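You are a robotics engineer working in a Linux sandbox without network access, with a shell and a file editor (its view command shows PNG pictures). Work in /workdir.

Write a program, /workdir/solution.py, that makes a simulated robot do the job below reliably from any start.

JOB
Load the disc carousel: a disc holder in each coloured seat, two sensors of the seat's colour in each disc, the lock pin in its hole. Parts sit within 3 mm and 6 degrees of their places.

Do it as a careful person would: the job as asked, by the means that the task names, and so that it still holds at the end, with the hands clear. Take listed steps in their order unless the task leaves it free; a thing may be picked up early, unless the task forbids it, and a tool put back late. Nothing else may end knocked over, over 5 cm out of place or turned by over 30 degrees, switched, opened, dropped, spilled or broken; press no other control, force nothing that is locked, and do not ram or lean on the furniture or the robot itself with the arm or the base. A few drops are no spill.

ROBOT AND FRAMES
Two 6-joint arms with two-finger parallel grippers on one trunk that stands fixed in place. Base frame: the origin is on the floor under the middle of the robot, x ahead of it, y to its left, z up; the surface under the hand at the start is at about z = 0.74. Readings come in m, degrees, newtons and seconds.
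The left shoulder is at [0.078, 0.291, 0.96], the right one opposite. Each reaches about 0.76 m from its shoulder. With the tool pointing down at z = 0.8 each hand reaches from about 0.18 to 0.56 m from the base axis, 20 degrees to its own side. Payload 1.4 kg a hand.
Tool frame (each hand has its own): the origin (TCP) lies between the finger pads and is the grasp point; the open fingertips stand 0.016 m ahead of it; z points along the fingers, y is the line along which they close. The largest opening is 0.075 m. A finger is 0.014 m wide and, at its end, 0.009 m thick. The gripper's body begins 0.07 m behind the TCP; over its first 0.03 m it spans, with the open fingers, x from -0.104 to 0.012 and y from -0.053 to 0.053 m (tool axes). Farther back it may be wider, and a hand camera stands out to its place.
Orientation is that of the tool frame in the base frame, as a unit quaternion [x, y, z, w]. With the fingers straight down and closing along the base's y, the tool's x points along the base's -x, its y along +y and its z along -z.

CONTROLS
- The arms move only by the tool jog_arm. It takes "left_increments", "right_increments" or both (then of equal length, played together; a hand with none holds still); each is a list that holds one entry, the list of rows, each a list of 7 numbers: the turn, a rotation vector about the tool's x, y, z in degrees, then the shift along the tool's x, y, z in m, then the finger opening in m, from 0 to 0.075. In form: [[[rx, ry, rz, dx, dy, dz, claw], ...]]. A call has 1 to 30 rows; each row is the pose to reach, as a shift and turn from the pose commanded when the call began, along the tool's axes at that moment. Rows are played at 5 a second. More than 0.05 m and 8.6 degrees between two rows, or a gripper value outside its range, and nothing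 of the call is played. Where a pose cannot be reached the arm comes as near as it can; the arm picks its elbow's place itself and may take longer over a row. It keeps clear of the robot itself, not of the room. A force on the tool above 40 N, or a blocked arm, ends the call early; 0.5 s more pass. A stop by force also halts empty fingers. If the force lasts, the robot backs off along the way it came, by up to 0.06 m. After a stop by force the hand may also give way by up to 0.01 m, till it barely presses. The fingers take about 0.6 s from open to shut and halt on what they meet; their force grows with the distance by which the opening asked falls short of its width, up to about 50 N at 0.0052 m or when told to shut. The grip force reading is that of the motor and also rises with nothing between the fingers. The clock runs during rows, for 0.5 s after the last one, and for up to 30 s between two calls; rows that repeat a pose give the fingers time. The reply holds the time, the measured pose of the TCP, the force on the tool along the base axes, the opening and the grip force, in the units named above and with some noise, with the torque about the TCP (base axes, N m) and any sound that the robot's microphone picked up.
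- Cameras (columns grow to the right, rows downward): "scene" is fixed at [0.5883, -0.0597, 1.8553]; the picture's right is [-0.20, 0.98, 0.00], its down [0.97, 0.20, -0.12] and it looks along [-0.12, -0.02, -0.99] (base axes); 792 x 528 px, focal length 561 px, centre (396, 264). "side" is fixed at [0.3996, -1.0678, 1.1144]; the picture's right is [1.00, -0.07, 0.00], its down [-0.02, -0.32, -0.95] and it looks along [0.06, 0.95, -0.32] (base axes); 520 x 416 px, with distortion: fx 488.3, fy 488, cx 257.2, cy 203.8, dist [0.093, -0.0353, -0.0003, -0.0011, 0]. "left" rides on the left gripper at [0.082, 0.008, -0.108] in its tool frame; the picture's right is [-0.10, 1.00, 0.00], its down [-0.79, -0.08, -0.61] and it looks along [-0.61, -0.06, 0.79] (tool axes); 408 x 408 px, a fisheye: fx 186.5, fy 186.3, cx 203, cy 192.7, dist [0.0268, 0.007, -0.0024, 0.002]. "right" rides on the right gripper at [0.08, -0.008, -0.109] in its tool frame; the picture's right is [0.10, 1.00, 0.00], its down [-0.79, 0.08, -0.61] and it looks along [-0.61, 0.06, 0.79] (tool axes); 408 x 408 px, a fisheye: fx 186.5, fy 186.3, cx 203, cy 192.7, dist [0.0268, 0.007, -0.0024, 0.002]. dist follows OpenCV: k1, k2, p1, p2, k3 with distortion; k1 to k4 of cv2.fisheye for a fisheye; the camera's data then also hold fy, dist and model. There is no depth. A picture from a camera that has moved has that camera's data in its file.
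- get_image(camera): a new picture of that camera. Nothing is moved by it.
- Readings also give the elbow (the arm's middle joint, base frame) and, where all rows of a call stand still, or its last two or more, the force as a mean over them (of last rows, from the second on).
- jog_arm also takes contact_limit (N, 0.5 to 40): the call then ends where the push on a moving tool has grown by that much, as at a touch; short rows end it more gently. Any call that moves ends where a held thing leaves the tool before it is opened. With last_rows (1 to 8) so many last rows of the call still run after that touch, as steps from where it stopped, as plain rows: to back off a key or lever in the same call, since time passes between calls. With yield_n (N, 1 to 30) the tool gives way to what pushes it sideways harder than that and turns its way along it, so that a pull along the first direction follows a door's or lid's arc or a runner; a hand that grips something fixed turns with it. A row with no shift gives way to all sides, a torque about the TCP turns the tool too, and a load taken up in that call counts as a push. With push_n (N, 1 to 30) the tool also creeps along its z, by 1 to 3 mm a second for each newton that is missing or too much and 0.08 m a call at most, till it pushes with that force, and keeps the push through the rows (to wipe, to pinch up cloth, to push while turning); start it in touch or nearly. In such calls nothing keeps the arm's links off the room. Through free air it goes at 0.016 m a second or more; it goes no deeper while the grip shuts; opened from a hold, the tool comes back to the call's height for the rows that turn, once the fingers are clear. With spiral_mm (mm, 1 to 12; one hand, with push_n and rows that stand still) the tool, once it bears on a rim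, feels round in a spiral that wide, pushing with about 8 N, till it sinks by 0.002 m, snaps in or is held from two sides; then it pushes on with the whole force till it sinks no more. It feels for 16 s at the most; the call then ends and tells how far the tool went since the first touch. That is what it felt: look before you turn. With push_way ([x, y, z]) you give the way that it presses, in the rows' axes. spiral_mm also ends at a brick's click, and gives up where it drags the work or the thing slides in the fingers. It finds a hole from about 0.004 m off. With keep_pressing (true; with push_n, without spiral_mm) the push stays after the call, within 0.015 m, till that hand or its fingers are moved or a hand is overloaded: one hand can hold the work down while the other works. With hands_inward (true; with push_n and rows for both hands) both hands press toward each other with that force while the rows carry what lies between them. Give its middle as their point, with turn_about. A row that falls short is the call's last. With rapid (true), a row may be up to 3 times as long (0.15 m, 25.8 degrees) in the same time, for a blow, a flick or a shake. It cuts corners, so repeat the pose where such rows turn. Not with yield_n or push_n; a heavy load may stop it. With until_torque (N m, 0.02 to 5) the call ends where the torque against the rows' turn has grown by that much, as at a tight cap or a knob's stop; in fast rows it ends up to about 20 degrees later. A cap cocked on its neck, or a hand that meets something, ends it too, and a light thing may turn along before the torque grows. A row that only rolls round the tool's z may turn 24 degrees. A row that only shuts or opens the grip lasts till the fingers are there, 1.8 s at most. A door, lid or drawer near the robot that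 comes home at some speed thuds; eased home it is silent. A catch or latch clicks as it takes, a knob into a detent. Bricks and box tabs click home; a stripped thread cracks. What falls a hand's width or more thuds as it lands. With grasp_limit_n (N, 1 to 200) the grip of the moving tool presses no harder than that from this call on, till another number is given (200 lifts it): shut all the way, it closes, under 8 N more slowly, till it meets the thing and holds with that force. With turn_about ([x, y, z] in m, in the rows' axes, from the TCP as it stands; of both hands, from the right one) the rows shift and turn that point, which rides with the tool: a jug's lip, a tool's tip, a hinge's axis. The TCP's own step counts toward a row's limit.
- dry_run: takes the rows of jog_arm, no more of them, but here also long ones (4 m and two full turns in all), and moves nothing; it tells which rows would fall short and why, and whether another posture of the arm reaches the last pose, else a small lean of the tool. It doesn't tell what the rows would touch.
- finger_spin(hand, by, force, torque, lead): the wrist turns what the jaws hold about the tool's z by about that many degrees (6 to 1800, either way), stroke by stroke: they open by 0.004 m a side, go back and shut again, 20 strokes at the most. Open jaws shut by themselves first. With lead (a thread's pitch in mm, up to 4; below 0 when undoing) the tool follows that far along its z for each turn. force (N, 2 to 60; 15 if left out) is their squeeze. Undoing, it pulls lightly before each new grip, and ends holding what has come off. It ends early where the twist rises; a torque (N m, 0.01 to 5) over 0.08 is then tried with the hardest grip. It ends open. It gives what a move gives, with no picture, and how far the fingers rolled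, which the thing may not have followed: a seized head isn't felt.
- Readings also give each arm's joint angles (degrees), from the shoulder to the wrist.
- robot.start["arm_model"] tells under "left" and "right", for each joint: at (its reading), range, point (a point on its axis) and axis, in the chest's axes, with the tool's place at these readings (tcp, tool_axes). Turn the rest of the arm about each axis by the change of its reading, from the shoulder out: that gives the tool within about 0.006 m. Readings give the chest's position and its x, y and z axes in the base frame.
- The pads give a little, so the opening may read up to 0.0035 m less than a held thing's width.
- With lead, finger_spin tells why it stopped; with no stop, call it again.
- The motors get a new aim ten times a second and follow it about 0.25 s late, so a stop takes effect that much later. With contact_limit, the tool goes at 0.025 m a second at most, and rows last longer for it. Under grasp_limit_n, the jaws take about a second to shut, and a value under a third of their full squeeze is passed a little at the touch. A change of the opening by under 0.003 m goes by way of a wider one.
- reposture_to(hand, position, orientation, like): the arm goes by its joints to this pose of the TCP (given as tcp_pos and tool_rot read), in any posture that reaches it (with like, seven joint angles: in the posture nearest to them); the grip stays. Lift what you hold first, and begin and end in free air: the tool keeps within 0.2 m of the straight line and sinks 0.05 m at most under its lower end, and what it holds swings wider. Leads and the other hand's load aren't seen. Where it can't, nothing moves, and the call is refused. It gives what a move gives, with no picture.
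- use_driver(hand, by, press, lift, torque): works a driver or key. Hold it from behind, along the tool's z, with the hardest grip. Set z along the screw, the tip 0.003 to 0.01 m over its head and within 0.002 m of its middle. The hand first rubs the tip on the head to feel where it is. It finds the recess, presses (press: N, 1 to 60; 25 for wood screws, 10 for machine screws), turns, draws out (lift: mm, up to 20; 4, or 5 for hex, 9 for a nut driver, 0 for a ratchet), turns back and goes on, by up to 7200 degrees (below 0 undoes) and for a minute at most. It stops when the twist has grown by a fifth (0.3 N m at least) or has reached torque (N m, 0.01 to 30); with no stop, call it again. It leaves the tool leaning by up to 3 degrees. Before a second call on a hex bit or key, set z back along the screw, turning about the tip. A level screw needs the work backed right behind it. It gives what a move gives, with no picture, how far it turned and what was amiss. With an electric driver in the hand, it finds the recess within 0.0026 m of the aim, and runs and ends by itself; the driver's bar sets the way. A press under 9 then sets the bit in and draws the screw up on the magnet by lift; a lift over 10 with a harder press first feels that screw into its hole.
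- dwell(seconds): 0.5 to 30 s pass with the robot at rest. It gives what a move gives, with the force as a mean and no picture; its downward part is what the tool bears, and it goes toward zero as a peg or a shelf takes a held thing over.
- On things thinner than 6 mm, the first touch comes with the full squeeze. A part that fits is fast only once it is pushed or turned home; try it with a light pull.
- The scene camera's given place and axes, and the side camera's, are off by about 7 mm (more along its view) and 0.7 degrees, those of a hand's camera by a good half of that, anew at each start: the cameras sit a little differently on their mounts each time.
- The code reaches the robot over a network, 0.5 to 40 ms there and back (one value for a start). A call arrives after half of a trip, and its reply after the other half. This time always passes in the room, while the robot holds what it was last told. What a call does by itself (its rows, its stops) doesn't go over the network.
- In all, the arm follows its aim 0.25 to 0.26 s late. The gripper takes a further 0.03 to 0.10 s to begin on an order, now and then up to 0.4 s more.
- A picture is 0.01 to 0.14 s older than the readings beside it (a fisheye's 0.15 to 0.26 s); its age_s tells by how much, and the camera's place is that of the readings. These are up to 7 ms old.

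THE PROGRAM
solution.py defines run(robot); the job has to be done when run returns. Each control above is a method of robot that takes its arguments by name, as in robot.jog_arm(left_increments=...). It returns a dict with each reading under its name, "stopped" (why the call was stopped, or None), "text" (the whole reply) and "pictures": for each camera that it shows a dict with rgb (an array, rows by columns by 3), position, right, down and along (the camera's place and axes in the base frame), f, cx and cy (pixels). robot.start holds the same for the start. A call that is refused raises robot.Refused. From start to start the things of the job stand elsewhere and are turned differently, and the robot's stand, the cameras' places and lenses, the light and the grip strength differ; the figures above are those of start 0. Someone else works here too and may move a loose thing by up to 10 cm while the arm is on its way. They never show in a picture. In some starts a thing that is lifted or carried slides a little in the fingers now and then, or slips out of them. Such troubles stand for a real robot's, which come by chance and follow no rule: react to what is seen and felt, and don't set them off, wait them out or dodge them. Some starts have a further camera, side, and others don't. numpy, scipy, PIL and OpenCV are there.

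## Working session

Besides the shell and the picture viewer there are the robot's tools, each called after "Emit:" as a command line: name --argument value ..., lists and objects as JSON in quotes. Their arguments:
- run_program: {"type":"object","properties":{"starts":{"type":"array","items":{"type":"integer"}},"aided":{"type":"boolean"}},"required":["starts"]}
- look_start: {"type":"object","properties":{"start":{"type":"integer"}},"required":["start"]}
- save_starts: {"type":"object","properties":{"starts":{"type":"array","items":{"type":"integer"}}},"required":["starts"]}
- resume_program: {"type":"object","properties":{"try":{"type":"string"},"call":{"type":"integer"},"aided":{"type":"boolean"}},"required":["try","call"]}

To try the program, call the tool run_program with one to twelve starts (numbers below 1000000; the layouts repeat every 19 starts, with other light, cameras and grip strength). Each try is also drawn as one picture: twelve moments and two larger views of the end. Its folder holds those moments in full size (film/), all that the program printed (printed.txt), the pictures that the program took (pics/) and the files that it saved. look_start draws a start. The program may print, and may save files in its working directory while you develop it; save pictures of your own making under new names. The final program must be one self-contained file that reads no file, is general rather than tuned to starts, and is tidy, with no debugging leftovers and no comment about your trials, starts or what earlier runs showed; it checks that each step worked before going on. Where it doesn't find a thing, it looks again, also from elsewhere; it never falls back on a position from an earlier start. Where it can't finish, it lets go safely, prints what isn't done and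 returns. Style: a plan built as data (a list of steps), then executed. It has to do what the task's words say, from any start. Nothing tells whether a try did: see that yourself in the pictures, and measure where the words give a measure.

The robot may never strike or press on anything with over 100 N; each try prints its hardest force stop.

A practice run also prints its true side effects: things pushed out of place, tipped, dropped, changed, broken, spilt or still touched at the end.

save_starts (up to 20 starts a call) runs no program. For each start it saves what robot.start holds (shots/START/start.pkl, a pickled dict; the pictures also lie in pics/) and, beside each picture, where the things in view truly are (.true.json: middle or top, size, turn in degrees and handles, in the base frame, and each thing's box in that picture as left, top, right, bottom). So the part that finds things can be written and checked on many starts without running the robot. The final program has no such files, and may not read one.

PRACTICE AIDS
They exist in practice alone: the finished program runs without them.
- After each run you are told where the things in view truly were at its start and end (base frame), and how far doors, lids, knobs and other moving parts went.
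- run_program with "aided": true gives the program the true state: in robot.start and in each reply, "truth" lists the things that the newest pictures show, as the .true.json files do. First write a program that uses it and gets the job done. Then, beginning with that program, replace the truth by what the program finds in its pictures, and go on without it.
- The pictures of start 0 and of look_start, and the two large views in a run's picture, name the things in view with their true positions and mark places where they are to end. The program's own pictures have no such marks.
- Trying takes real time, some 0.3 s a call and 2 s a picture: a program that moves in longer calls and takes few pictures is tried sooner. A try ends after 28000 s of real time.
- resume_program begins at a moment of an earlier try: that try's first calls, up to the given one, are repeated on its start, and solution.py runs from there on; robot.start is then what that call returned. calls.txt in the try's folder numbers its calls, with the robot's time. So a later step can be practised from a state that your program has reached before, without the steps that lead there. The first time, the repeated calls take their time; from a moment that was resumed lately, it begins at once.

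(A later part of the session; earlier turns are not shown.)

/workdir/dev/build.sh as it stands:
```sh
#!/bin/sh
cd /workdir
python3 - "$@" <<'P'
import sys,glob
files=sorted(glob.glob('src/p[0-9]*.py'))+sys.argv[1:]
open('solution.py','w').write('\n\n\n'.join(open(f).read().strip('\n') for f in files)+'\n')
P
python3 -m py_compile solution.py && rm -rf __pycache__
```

```bash
cd /workdir && cat src/p2_vision.py
```

```text
# ---------------------------------------------------------------- pictures

def camera_pose(picture):
    axes = np.c_[picture["right"], picture["down"], picture["along"]]
    return pose(Rotation.from_matrix(axes).as_matrix(), picture["position"])


class View:
    """A picture, its camera's pose, and which of its pixels are hidden."""

    def __init__(self, picture, frame):
        self.lens, self.frame, self.located = picture, frame, False
        self.rgb = picture["rgb"].astype(np.float32)
        self.border = np.zeros(self.rgb.shape[:2], np.uint8)
        if picture.get("model") == "fisheye":
            rows, columns = np.indices(self.border.shape)
            self.border[np.hypot(columns - picture["cx"], rows - picture["cy"]) > 1.16 * picture["f"]] = 1
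        self.hidden = self.border.copy()

    def pixels(self, points):
        """Where points given in the camera's frame show."""
        lens, across, depth = self.lens, points[..., :2], points[..., 2:]
        focal = np.array([lens["f"], lens.get("fy", lens["f"])])
        centre = np.array([lens["cx"], lens["cy"]])
        if lens.get("model") != "fisheye":
            return focal * across / np.maximum(depth, MM) + centre - 0.5
        radius = np.hypot(across[..., :1], across[..., 1:]) + 1e-12
        angle = np.minimum(np.arctan2(radius, depth), 1.6)
        return focal * across / radius * angle * np.polyval([*lens["dist"][::-1], 1], angle ** 2) + centre

    def project(self, points):
        return self.pixels((points - self.frame[:3, 3]) @ self.frame[:3, :3])

    def cover(self, solids):
        """A mask of the pixels of convex solids, each given by its corners."""
        mask = np.zeros_like(self.hidden)
        for corners in solids:
            if ((corners - self.frame[:3, 3]) @ self.frame[:3, 2]).max() > 0:
                outline = cv2.convexHull(np.rint(self.project(corners) * 16).astype(np.int32))
                cv2.fillConvexPoly(mask, outline, 1, shift=4)
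        return mask

    def sample(self, pixels, hidden):
        """The colours at pixels, and whether they are in sight."""
        if not pixels.size:
            return np.zeros(pixels.shape[:2] + (3,)), np.zeros(pixels.shape[:2], bool)
        pixels = pixels.astype(np.float32)
        colours = cv2.remap(self.rgb, pixels, None, cv2.INTER_CUBIC)
        return colours, cv2.remap(hidden, pixels, None, cv2.INTER_NEAREST, borderValue=1) == 0

    def plan(self, low, high, height, step):
        """A level plane's grid points and their pixels; rows run along x."""
        x, y = [np.arange(a, b, step) for a, b in zip(low, high)]
        grid = np.stack(np.broadcast_arrays(x[:, None], y[None, :], height), -1)
        return grid, self.project(grid)


def hand_solids(tool, opening):
    fingers = finger_points(FINGER, opening)
    pieces = [finger[k:k + 2].reshape(-1, 3) for finger in fingers for k in range(len(FINGER) - 1)]
    return [moved(tool, piece) for piece in pieces + [BODY]]


def ring_solids(colour):
    inner, outer = SEAT.points[::6], RING.points[::6]
    return [moved(SEATS[colour], np.array([(*rim[k - n], z) for rim in (inner, outer) for n in (0, 1)
                                           for z in (0, SEAT_DEPTH)])) for k in range(len(inner))]


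# ---------------------------------------------------------------- edges

# An edge is a row: point, direction along it, direction outward, and the tint that fades outward.
BRIGHT, WARM = unit(np.ones(3)), unit(np.array([1.0, 0.0, -1.0]))


def tint_of(colour):
    paint = SORTS[colour].paint
    return -BRIGHT if paint is None else unit(paint - np.mean(paint))


def edge_rows(points, along, outward, tint):
    return np.stack(np.broadcast_arrays(points, along, outward, tint), 1)


def level_edges(points, heights, normals, tint):
    outward = np.c_[normals, np.zeros(len(normals))]
    return edge_rows(np.c_[points, heights], np.cross(Z, outward), outward, tint)


def moved_edges(frame, edges):
    edges = edges.copy()
    edges[:, :3] = edges[:, :3] @ frame[:3, :3].T
    edges[:, 0] += frame[:3, 3]
    return edges


def solid_edges(section, low, high, eye, tint):
    """The outline of a prism as it is seen from a point."""
    facing = ((eye[:2] - section.points) * section.normals).sum(1) > 0
    foot, top = [level_edges(section.points, np.full(len(facing), z), section.normals, tint) for z in (low, high)]
    foot[:, 2], top[facing, 2] = -Z, Z
    edges = [foot[::3][facing[::3]], top[::3][facing[::3] != (eye[2] > high)]]
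    heights = np.arange(low + 2 * MM, high - 1.5 * MM, 2.5 * MM)
    for index in np.flatnonzero(facing != np.roll(facing, 1)):
        points = np.c_[np.tile(section.points[index], (len(heights), 1)), heights]
        side = unit(np.cross(np.r_[eye[:2] - section.points[index], 0], Z))
        edges.append(edge_rows(points, Z, side * np.sign(side[:2] @ section.points[index]), tint))
    return np.concatenate(edges)


def pocket_edges(section, low, high, eye, tint):
    """The outline of what is seen of a pocket's floor; the tint is the floor's."""
    near = ((eye[:2] - section.points) * section.normals).sum(1) > 0
    own, other = np.where(near, high, low), np.where(near, low, high)
    through = eye[:2] + (section.points - eye[:2]) * ((eye[2] - other) / (eye[2] - own))[:, None]
    seen = section.gap(through) < -np.where(near, 0.1, 0.05) * (high - low)
    return level_edges(section.points, own, section.normals, tint)[::3][seen[::3]]


def seat_edges(eye):
    """The edges of the five coloured rings and of the black ring round the lock's hole."""
    edges = []
    for colour, seat in SEATS.items():
        local = moved(inverse(seat), eye[None])[0]
        ring = solid_edges(RING, 5 * MM, 6.4 * MM, local, tint_of(colour))
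        floor = pocket_edges(SEAT, 3.6 * MM, 5.5 * MM, local, -tint_of(colour))
        edges.append(moved_edges(seat, np.concatenate([ring, floor])))
    for section, tint in ((LOCK_RING, -BRIGHT), (LOCK_HOLE, BRIGHT)):
        heights = np.full(len(section.points), LOCK_DEPTH + 0.3 * MM)
        edges.append(moved_edges(LOCK, level_edges(section.points, heights, section.normals, tint)[::6]))
    return np.concatenate(edges)


def detail_edges(kind, eye):
    """The edges that tell which way up a part is: its stem, or a disc's mark and slots."""
    if kind.stem:
        edges = solid_edges(kind.stem, 0, kind.head_low, eye, WARM)
        return edges[edges[:, 0, 2] < kind.head_low]
    mark = solid_edges(MARK, 0, 0, moved(inverse(MARK_PLACE), eye[None])[0], BRIGHT)
    edges = [moved_edges(MARK_PLACE, mark[mark[:, 2, 0] < 0.5])]
    for slot in SLOTS.values():
        local = moved(inverse(slot), eye[None])[0]
        edges.append(moved_edges(slot, pocket_edges(SLOT, 0.3 * MM, SLOT_DEPTH - 0.8 * MM, local, BRIGHT))[::2])
    return np.concatenate(edges)[:None if eye[2] > 2 * DISC_HEIGHT else 0]


def head_edges(colour, eye, seated=False):
    """The outline of a part's head in the part's frame, for an eye given in that frame."""
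    kind = SORTS[colour].kind
    edges = solid_edges(kind.head, kind.head_low, kind.head_top, eye, tint_of(colour))
    x, y, z = edges[:, 0].T
    marked = (x > DISC.flat - MM) & (np.abs(y) < 12.5 * MM) & (z > kind.head_low) & (eye[2] > 0)
    return edges[~marked & ~(seated & (z < kind.head_top))] if kind is DISC_KIND else edges


def all_edges(colour, eye, seated=False):
    return np.concatenate([head_edges(colour, eye, seated), detail_edges(SORTS[colour].kind, eye)])


def part_edges(colour, eye, seated=False):
    """The edges of a part that show on any ground."""
    return (head_edges if SORTS[colour].kind.stem else all_edges)(colour, eye, seated)


def finger_edges(opening):
    """The outline of the fingers as the hand's camera sees it, in the tool frame."""
    heights = np.arange(13, -42, -2.5) * MM
    near, far, thickness = [np.interp(-heights, -FINGER[:, 0], column) for column in FINGER[:, 1:].T]
    outer = np.c_[near, opening / 2 + thickness, heights]
    inner = np.c_[far, np.full(len(far), opening / 2), heights][heights > -28 * MM]
    tip = np.array([[near[0], opening / 2 + 1.2 * MM, FINGER[0, 0]]])
    edges = np.concatenate([edge_rows(outer, np.gradient(outer, axis=0), Y, -BRIGHT),
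                            edge_rows(inner, np.gradient(inner, axis=0), -Y, -BRIGHT),
                            edge_rows(tip, Y, Z, -BRIGHT)])
    mirrored = edges.copy()
    mirrored[:, :3, 1] *= -1
    return np.concatenate([edges, mirrored])


def trace(view, hidden, frame, edges, reach):
    """Look across each edge, up to reach pixels, for the fall of its tint.

    The frame is the edges' in the camera's. Gives the edges' points that were found,
    the pixels and normals at which they were, and how many edges were in sight.
    """
    points = moved(frame, edges[:, 0])
    start = view.pixels(points)
    along, outward = [view.pixels(points + 1e-5 * unit(edges[:, k]) @ frame[:3, :3].T) - start
                      for k in (1, 2)]
    normals = unit(along[:, ::-1] * (1, -1))
    normals *= np.sign((normals * outward).sum(1, keepdims=True))
    offsets = np.arange(-reach - 2, reach + 2.01, 0.25)
    colours, seen = view.sample(start[:, None] + offsets[:, None] * normals[:, None], hidden)
    tinted = (colours * edges[:, None, 3]).sum(-1)
    fall = -4 * ndimage.gaussian_filter1d(tinted, 2.5, axis=1, order=1)
    seen = ndimage.minimum_filter1d(seen.astype(np.uint8), 13, axis=1) > 0
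    peaks = (fall >= np.roll(fall, 1, 1)) & (fall >= np.roll(fall, -1, 1)) & (fall > 4) & seen
    merit = np.where(peaks & (np.abs(offsets) <= reach), fall / (1 + (offsets / reach) ** 2), 0)
    found = np.flatnonzero(merit.max(1) > 0)
    best = merit[found].argmax(1)
    before, at, after = [fall[found, best + k] for k in (-1, 0, 1)]
    offset = offsets[best] + 0.125 * (before - after) / (before - 2 * at + after - 1e-9)
    pixels = start[found] + offset[:, None] * normals[found]
    return edges[found, 0], pixels, normals[found], seen[:, len(offsets) // 2].sum()


Fit = namedtuple("Fit", "steps information matched seen share")


def fit_edges(sights, spread, reaches):
    """The six-vector, near zero by the given spread, that lays edges on their pictures.

    A sight is a view, its hidden pixels, a function from six-vectors to the edges' frames
    in the camera's frame, and a function from the eye's place in that frame to the edges.
    """
    spread = np.diag(spread) if np.ndim(spread) == 1 else spread
    state, probes = np.zeros(6), np.vstack([np.zeros(6), 1e-6 * np.eye(6)])
    for reach in reaches:
        traces = []
        for view, hidden, frames, edges in sights:
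            frame = frames(spread @ state)
            traces.append(trace(view, hidden, frame, edges(inverse(frame)[:3, 3]), reach))
        for _ in range(3):
            misses = np.hstack([((view.pixels(moved(frames(spread @ state + probes), points))
                                  - pixels) * normals).sum(-1)
                                for (view, _, frames, _), (points, pixels, normals, _) in zip(sights, traces)])
            miss, slopes = misses[0], (misses[1:] - misses[0]) / 1e-6
            tolerance = reach / 4
            weights = 1 / (tolerance ** 2 + miss ** 2) / 4
            information = (slopes * weights) @ slopes.T
            state = state - np.linalg.solve(spread.T @ information @ spread + np.eye(6),
                                            spread.T @ (slopes @ (weights * miss)) + state)
    matched, seen = (np.abs(miss) < 0.8).sum(), sum(traced[3] for traced in traces)
    return Fit(spread @ state, information, matched, seen, matched / max(seen, 1))


def fit_part(sights, colour, frame, spread, reaches, seated=False, edges=part_edges):
    """A part's frame fitted to its edges in some views, each given with its hidden pixels.

    The spread is along and about the part's own axes.
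    """
    sights = [(view, hidden, lambda steps, relative=inverse(view.frame) @ frame: relative @ nudge(steps),
               lambda eye: edges(colour, eye, seated)) for view, hidden, *_ in sights]
    fit = fit_edges(sights, np.array(spread), reaches)
    return frame @ nudge(fit.steps), fit


# ---------------------------------------------------------------- finding things

def peak_of(scores):
    return np.unravel_index(scores.argmax(), scores.shape)


def round_kernel(inner, outer, step):
    span = np.arange(-round(outer / step), round(outer / step) + 1) * step
    radius = np.hypot(span[:, None], span[None, :])
    kernel = ((radius >= inner) & (radius <= outer)).astype(np.float32)
    return kernel / kernel.sum()


def find_seats(view, centre, half, yaws):
    """The carousel's frame, roughly, from where the five coloured rings show."""
    step = 3 * MM
    grid, pixels = view.plan(np.subtract(centre, half), np.add(centre, half), RING_TOP, step)
    colours, seen = view.sample(pixels, view.hidden)
    rings = {}
    for colour in SEATS:
        tinted = (colours @ tint_of(colour) * seen).astype(np.float32)
        band, inside, outside = [cv2.filter2D(tinted, -1, round_kernel(a * MM, b * MM, step))
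                                 for a, b in ((29.5, 37.5), (0, 25), (40, 44))]
        rings[colour] = np.sqrt(np.maximum(band - (inside + outside) / 2, 0))
    best = (-1, None)
    for yaw in yaws:
        scores = sum(ndimage.shift(rings[colour], -(turn(Z, yaw) @ seat[:3, 3])[:2] / step, order=0)
                     for colour, seat in SEATS.items())
        if scores.max() > best[0]:
            best = (scores.max(), standing(*grid[peak_of(scores)][:2], 0, yaw))
    return best[1]


def table_colour(view, hidden):
    """The table's colour in a view."""
    _, pixels = view.plan((-0.17, -0.5), (0.2, 0.5), 0, 8 * MM)
    colours, seen = view.sample(pixels, hidden)
    colours = colours[seen & (colours.min(-1) > 50)]
    if len(colours) < 50:
        return np.array([140.0, 160.0, 175.0])
    warmth = colours[:, 0] / colours[:, 2]
    return np.median(colours[warmth <= np.percentile(warmth, 60)], 0)


def likeness(colours, table, colour):
    """How well pixels agree with a sort of part, or with the table: from 0 to 1."""
    relative = (np.maximum(colours, 0) + 4) / (table + 4)
    red, green, blue = np.moveaxis(relative, -1, 0)
    brightness = (red + green + blue) / 3
    chroma = ((2 * red - green - blue) / np.sqrt(6) + 1j * (green - blue) / np.sqrt(2)) / brightness
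    if colour in ("table", "black"):
        plain = np.clip(3 - np.abs(chroma) / 0.04, 0, 1) * np.clip((brightness - 0.4) / 0.15, 0, 1)
        dark = np.clip((0.9 - brightness) / 0.12, 0, 1) * np.clip(5 - np.abs(chroma) / 0.1, 0, 1)
        return plain if colour == "table" else dark * (1 - plain)
    sort = SORTS[colour]
    off_hue = np.abs(np.angle(chroma * np.exp(-1j * sort.hue * DEG))) / DEG
    leeway = 11 if abs(sort.hue) < 45 else 22
    return np.clip(np.abs(chroma) / sort.saturation * 4 - 1.3, 0, 1) * np.clip(2 - off_hue / leeway, 0, 1)


def dark_within(view, mask):
    """The broad dark patches of a view that lie within a mask."""
    dark = mask & (likeness(view.rgb, table_colour(view, view.hidden | mask), "black") > 0.2)
    return cv2.dilate(cv2.erode(dark, np.ones((5, 5))), np.ones((9, 9)))


def within(view, pixels, corners):
    """How far pixels belong to a convex solid: from 0 to 1."""
    outline = cv2.convexHull(view.project(corners).astype(np.float32))[:, 0]
    normals = unit(np.roll(outline, -1, 0) - outline)[:, ::-1] * (1, -1)
    return np.clip(0.5 - (pixels @ normals.T - (outline * normals).sum(1)).max(1, initial=-np.inf), 0, 1)


def overlap(view, hidden, table, colour, frames):
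    """How well a part at each of some frames explains the colours round its head: from 0 to 1."""
    kind, centre = SORTS[colour].kind, Part(colour, frames[0]).head
    half = kind.head.half.max() + 12 * MM
    _, pixels = view.plan(centre[:2] - half, centre[:2] + half, centre[2], half / 20)
    colours, seen = view.sample(pixels, hidden)
    alike = likeness(colours, table, colour)[seen]
    scores = []
    for frame in frames:
        inside = within(view, pixels[seen], moved(frame, kind.head.prism(kind.head_low, kind.head_top)))
        if kind.stem and (view.frame - frame)[:3, 3] @ frame[:3, 2] < kind.head_low:
            inside *= 1 - within(view, pixels[seen], moved(frame, kind.stem.prism(0, kind.head_low)))
        scores.append(np.minimum(inside, alike).sum() / (np.maximum(inside, alike).sum() + 1e-6))
    return np.array(scores) * min(1.0, seen.mean() / 0.6)


def mark_yaw(view, hidden, frame):
    """The yaw at which a disc's white mark and slots show best."""
    yaws = np.arange(0, 360, 4) * DEG
    mark = box_points((23, -9, 20), (24, 9, 20), (2, 7, 1))
    beside = np.vstack([box_points((19, side * 16, 20), (21, side * 17, 20), (2, 2, 1)) for side in (-1, 1)]
                       + [box_points((-23.5, -9, 20), (-25, 9, 20), (2, 5, 1)),
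                          box_points((0, -20, 20), (0, 20, 20), (1, 9, 1))])
    frames = pose(turn(Z, yaws), frame[:3, 3])
    levels = []
    for points in (mark, beside):
        colours, seen = view.sample(view.project(moved(frames, points)), hidden)
        levels.append((colours.min(-1) * seen).sum(1) / np.maximum(seen.sum(1), 4))
    return yaws[np.argmax(levels[0] - levels[1])]


def examine(view, hidden, table, colour, frame):
    """The part that stands about at a frame, fitted to its outline."""
    kind = SORTS[colour].kind
    ray = view.frame[:3, 3] - frame[:3, 3]
    grain, steep = np.linalg.norm(ray) / view.lens["f"], max(unit(ray)[2], 0.05)
    reach, error = np.clip(4 * MM / grain, 2, 6), (grain + (1 - steep) * (1 if view.located else 4) * MM) / steep
    if kind is DISC_KIND:
        frame = standing(*frame[:3, 3], mark_yaw(view, hidden, frame))
        frame, _ = fit_part([(view, hidden)], colour, frame, (4 * MM, 4 * MM, 0, 0, 0, 0), (reach, 2))
        frame = standing(*frame[:3, 3], mark_yaw(view, hidden, frame))
    elif kind is SENSOR_KIND:
        frames = [standing(*frame[:3, 3], yaw) for yaw in np.arange(0, 180, 12) * DEG]
        frame = frames[overlap(view, hidden, table, colour, frames).argmax()]
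    spread = (3 * MM, 3 * MM, 0, 0, 0, 0 if kind is PIN_KIND else 10 * DEG)
    frame, fit = fit_part([(view, hidden)], colour, frame, spread, (reach, 2.5, 2, 1.5))
    return Part(colour, frame, error, overlap(view, hidden, table, colour, [frame])[0] * np.sqrt(fit.share), view)


def bare(view, hidden, table, points):
    """The share of some points at which a view shows the bare table."""
    colours, seen = view.sample(view.project(points)[None], hidden)
    return (likeness(colours, table, "table") * seen).mean()


def vanished(view, hidden, table, part):
    """Whether a view shows the bare table where a part's head should be."""
    core = part.kind.head.prism(part.kind.head_low, part.kind.head_top) * (0.6, 0.6, 1)
    return bare(view, hidden, table, moved(part.frame, core)) > 0.7


def find_parts(view, hidden, table, colour, low, high):
    """The parts of a colour that stand on the table within a rectangle, with how well each matches."""
    kind, step, rim, parts = SORTS[colour].kind, 2 * MM, 50 * MM, []
    grid, pixels = view.plan(np.subtract(low, rim), np.add(high, rim), head_of(kind)[2], step)
    colours, seen = view.sample(pixels, hidden)
    size, alike = kind.head.half.max(), likeness(colours, table, colour) * seen
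    inside, around = round_kernel(0, size, step), round_kernel(size + 6 * MM, size + 16 * MM, step)
    scores = cv2.GaussianBlur(cv2.filter2D(alike, -1, inside) - cv2.filter2D(alike, -1, around), (0, 0), 1.5)
    scores *= cv2.filter2D(likeness(colours, table, "table") * seen, -1, around) > 0.2
    scores *= ((grid[..., :2] > low) & (grid[..., :2] < high)).all(-1)
    while len(parts) < SORTS[colour].count + 2 and scores.max() > 0.25:
        centre = grid[peak_of(scores)]
        scores[np.linalg.norm(grid - centre, axis=-1) < 1.6 * size] = 0
        parts.append(examine(view, hidden, table, colour, standing(*centre[:2])))
    return parts


def find_blobs(sights, colour, low, high, heights):
    """Places at some heights at which several views agree on a part's colour.

    A sight is a view, its hidden pixels and the table's colour in it.
    """
    step, size = 3 * MM, SORTS[colour].kind.head.half.mean()
    kernels = round_kernel(0, size, step), round_kernel(size + 9 * MM, size + 18 * MM, step)
    grids, scores = [], []
    for height in np.arange(*heights, step):
        score = 0
        for view, hidden, table in sights:
            grid, pixels = view.plan(low, high, height, step)
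            colours, seen = view.sample(pixels, hidden)
            alike, seen = likeness(colours, table, colour) * seen, np.float32(seen)
            inside, around = [cv2.filter2D(alike, -1, kernel) / np.maximum(cv2.filter2D(seen, -1, kernel), 0.6)
                              for kernel in kernels]
            score = score + np.maximum(inside - around, 0) / len(sights)
        grids.append(grid)
        scores.append(cv2.GaussianBlur(score, (0, 0), 1))
    grids, scores, blobs = np.array(grids), ndimage.gaussian_filter1d(scores, 1, axis=0, mode="nearest"), []
    while len(blobs) < 3 and scores.max() > 0.22:
        blobs.append(grids[peak_of(scores)])
        scores[np.linalg.norm((grids - blobs[-1])[..., :2], axis=-1) < 2 * size] = 0
    return blobs


def detail(sights, part):
    """How clearly the details of a part show, whatever lies behind them: from 0 to 1."""
    levels = [0.4] * 10
    for view, hidden, _ in sights:
        edges = detail_edges(part.kind, (inverse(part.frame) @ view.frame)[:3, 3])
        sides = edges[:, 0] + np.array([-1.3, 1.3])[:, None, None] * MM * edges[:, 2]
        (inner, outer), seen = view.sample(view.project(moved(part.frame, sides)), hidden)
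        levels.extend(np.tanh(np.linalg.norm(inner - outer, axis=1) / 35)[seen.all(0)])
    return np.mean(levels)


def examine_stray(sights, colour, head, obstacles):
    """The part whose head is about at a place, lying level or leaning on whatever is there."""
    def fitted(frame, level, reaches=(5, 4, 3, 2, 1.5), edges=all_edges):
        spread = np.kron(np.eye(2), frame[:3, :3].T) @ np.diag([5 * MM] * 3 + [12 * DEG * (not level)] * 2 + [12 * DEG])
        spread[:3, 3:] = np.cross(head_of(kind), spread[3:, 3:], axis=0)
        return fit_part(sights, colour, frame, spread, reaches, edges=edges)[0]

    def rolled(frame):
        frames = frame @ pose(turn(Z, np.arange(0, 360, 10) * DEG))
        scores = sum(overlap(*sight, colour, frames) for sight in sights)
        return frames[np.argmax(scores + [detail(sights, Part(colour, frame)) for frame in frames])]

    def made_level(frame):
        up, about = frame[2, :3], pose(position=head_of(kind))
        side = np.eye(3)[np.abs(up).argmax()] * np.sign(up)
        if kind is not SENSOR_KIND and not side[2]:
            side = unit(up * (1, 1, 0))
        return frame @ about @ pose(Rotation.align_vectors([up], [side])[0].as_matrix()) @ inverse(about)

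    def clues(frame):
        stem = moved(frame, np.linspace(3 * MM * Z, kind.height / 3 * Z, 4))
        return (detail(sights, Part(colour, frame)) - 0.6 - np.mean([bare(*sight, stem) for sight in sights])) / 2

    def judged(frame, level):
        rims = [kind.bulk.prism(z, kind.height - z) for z in np.linspace(0, kind.height / 2, 4)]
        bulk = moved(frame, np.vstack(rims))
        lowest, gap = bulk[:, 2].min(), least_gaps(bulk[None], met_by(bulk[:, 2].max(), obstacles))[0]
        if level and lowest < 4 * MM:
            frame, gap = lifted(frame, -lowest), min(gap, 0)
        matches = sorted(overlap(*sight, colour, [frame])[0] for sight in sights)[len(sights) // 3:]
        share = fit_part(sights, colour, frame, np.zeros(6), (1.5,))[1].share
        unsound = max(gap - 3 * MM, -gap - 7 * MM, -lowest - 3 * MM, 0) / (20 * MM) + 0.1 * (not level)
        return Part(colour, frame, MM, np.mean(matches) * np.sqrt(share) + clues(frame) - unsound)

    kind, parts = SORTS[colour].kind, []
    attitudes = np.array([turn(Z, heading) @ turn(Y, tilt * 30 * DEG) @ turn(Z, roll * DEG)
                          for tilt, count in enumerate((1, 6, 10, 16, 10, 6, 1))
                          for heading in np.arange(count) * 360 / count * DEG
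                          for roll in range(0, 180 if kind is SENSOR_KIND else 1, 30)])
    frames = pose(attitudes, head - attitudes @ head_of(kind))
    scores = np.mean([overlap(*sight, colour, frames) for sight in sights], 0) + [*map(clues, frames)]
    scores += np.abs(attitudes[:, 2, 2]) > 0.99
    for _ in range(6 if kind is DISC_KIND else 12):
        frame = frames[scores.argmax()]
        scores[frames[:, :3, 2] @ frame[:3, 2] > 0.8] = -np.inf
        frame = fitted(frame, True, (9, 7, 5), head_edges)
        frame = fitted(rolled(frame) if kind is DISC_KIND else frame, False)
        parts += [judged(frame, False), judged(fitted(made_level(frame), True), True)]
    return max(parts, key=lambda part: part.match)


def find_card(views):
    """The frame at the middle of the instruction card's foot: the straight edge at which the free table ends."""
    step, others, sightings = 2 * MM, 0, 0
    for view in views:
        hidden = view.hidden | view.cover([PLATE.prism(0, RING_TOP)])
        grid, pixels = view.plan((0.1, -0.5), (0.4, 0.5), 0, step)
        colours, seen = view.sample(pixels, hidden)
        others = others + seen * (likeness(colours, table_colour(view, hidden), "table") < 0.5)
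        sightings = sightings + seen
    other = others / np.maximum(sightings, 1)
    edge, (rows, columns) = ndimage.gaussian_filter1d(other, 1.5, axis=0, order=1), np.indices(other.shape)
    best = (-1, None)
    for yaw in np.arange(-25, 25, 0.4) * DEG:
        along = ndimage.map_coordinates(edge, [rows - np.tan(yaw) * grid[..., 1] / step, columns], order=0)
        scores = ndimage.uniform_filter1d(along, round(CARD_WIDTH * np.cos(yaw) / step), mode="constant")
        if scores.max() > best[0]:
            x, y, _ = grid[peak_of(scores)]
            best = (scores.max(), standing(x - np.tan(yaw) * y, y, 0, yaw))
    return best[1]


def locate_carousel(picture, tilt):
    """The carousel's frame in the base frame, and the camera's in the carousel's; the camera may be off by a tilt."""
    table = standing(0, 0, TABLE_HEIGHT)
    view = View(picture, inverse(table) @ camera_pose(picture))
    rough = find_seats(view, (0.42, 0.0), (0.36, 0.5), np.arange(-180, 180, 3) * DEG)
    relative = inverse(view.frame) @ rough
    sight = (view, view.hidden, lambda steps: relative @ nudge(steps), seat_edges)
    fit = fit_edges([sight], np.array([6 * MM, 6 * MM, tilt / 4, tilt, tilt, 3 * DEG]), (4, 3, 2, 2))
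    if fit.matched < 120:
        raise Trouble("a look doesn't show the carousel")
    return levelled(table @ rough @ nudge(fit.steps), table), inverse(relative @ nudge(fit.steps))
```

```bash
cd /workdir && sh dev/build.sh && rm -rf tmp/src_050 && cp -r src tmp/src_050 && cp solution.py tmp/solution_050.py && grep -nE "open\(|pickle|import |truth|np\.save|imwrite" solution.py; md5sum solution.py; free -m; ps aux --sort=-rss | head -5
```

```text
8:from collections import Counter, namedtuple
9:from dataclasses import dataclass
10:from itertools import product
12:import cv2
13:import numpy as np
14:from scipy import ndimage
15:from scipy.spatial.transform import Rotation
2348d53e59ba694c50ecfdc62a2d665b  solution.py
               total        used        free      shared  buff/cache   available
Mem:            3987         407        3358          13         487        3579
Swap:              0           0           0
USER       PID %CPU %MEM    VSZ   RSS TTY      STAT START   TIME COMMAND
root         1  0.5  0.3  70148 14908 ?        S<Ll Dec21   3:42 /process_api --firecracker-init --addr 0.0.0.0:2024 --max-ws-buffer-size 32768 --block-local-connections --log-vsock-port 5002 --control-vsock-port 5001 --listen-vsock-port 2024 --tcp-readiness-only --auth-required
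agent    10732  0.0  0.1   7112  4220 ?        R    03:20   0:00 ps aux --sort=-rss
agent      974  0.0  0.0   5896  3408 ?        Ss   Dec21   0:00 bash /dev/fd/3
```

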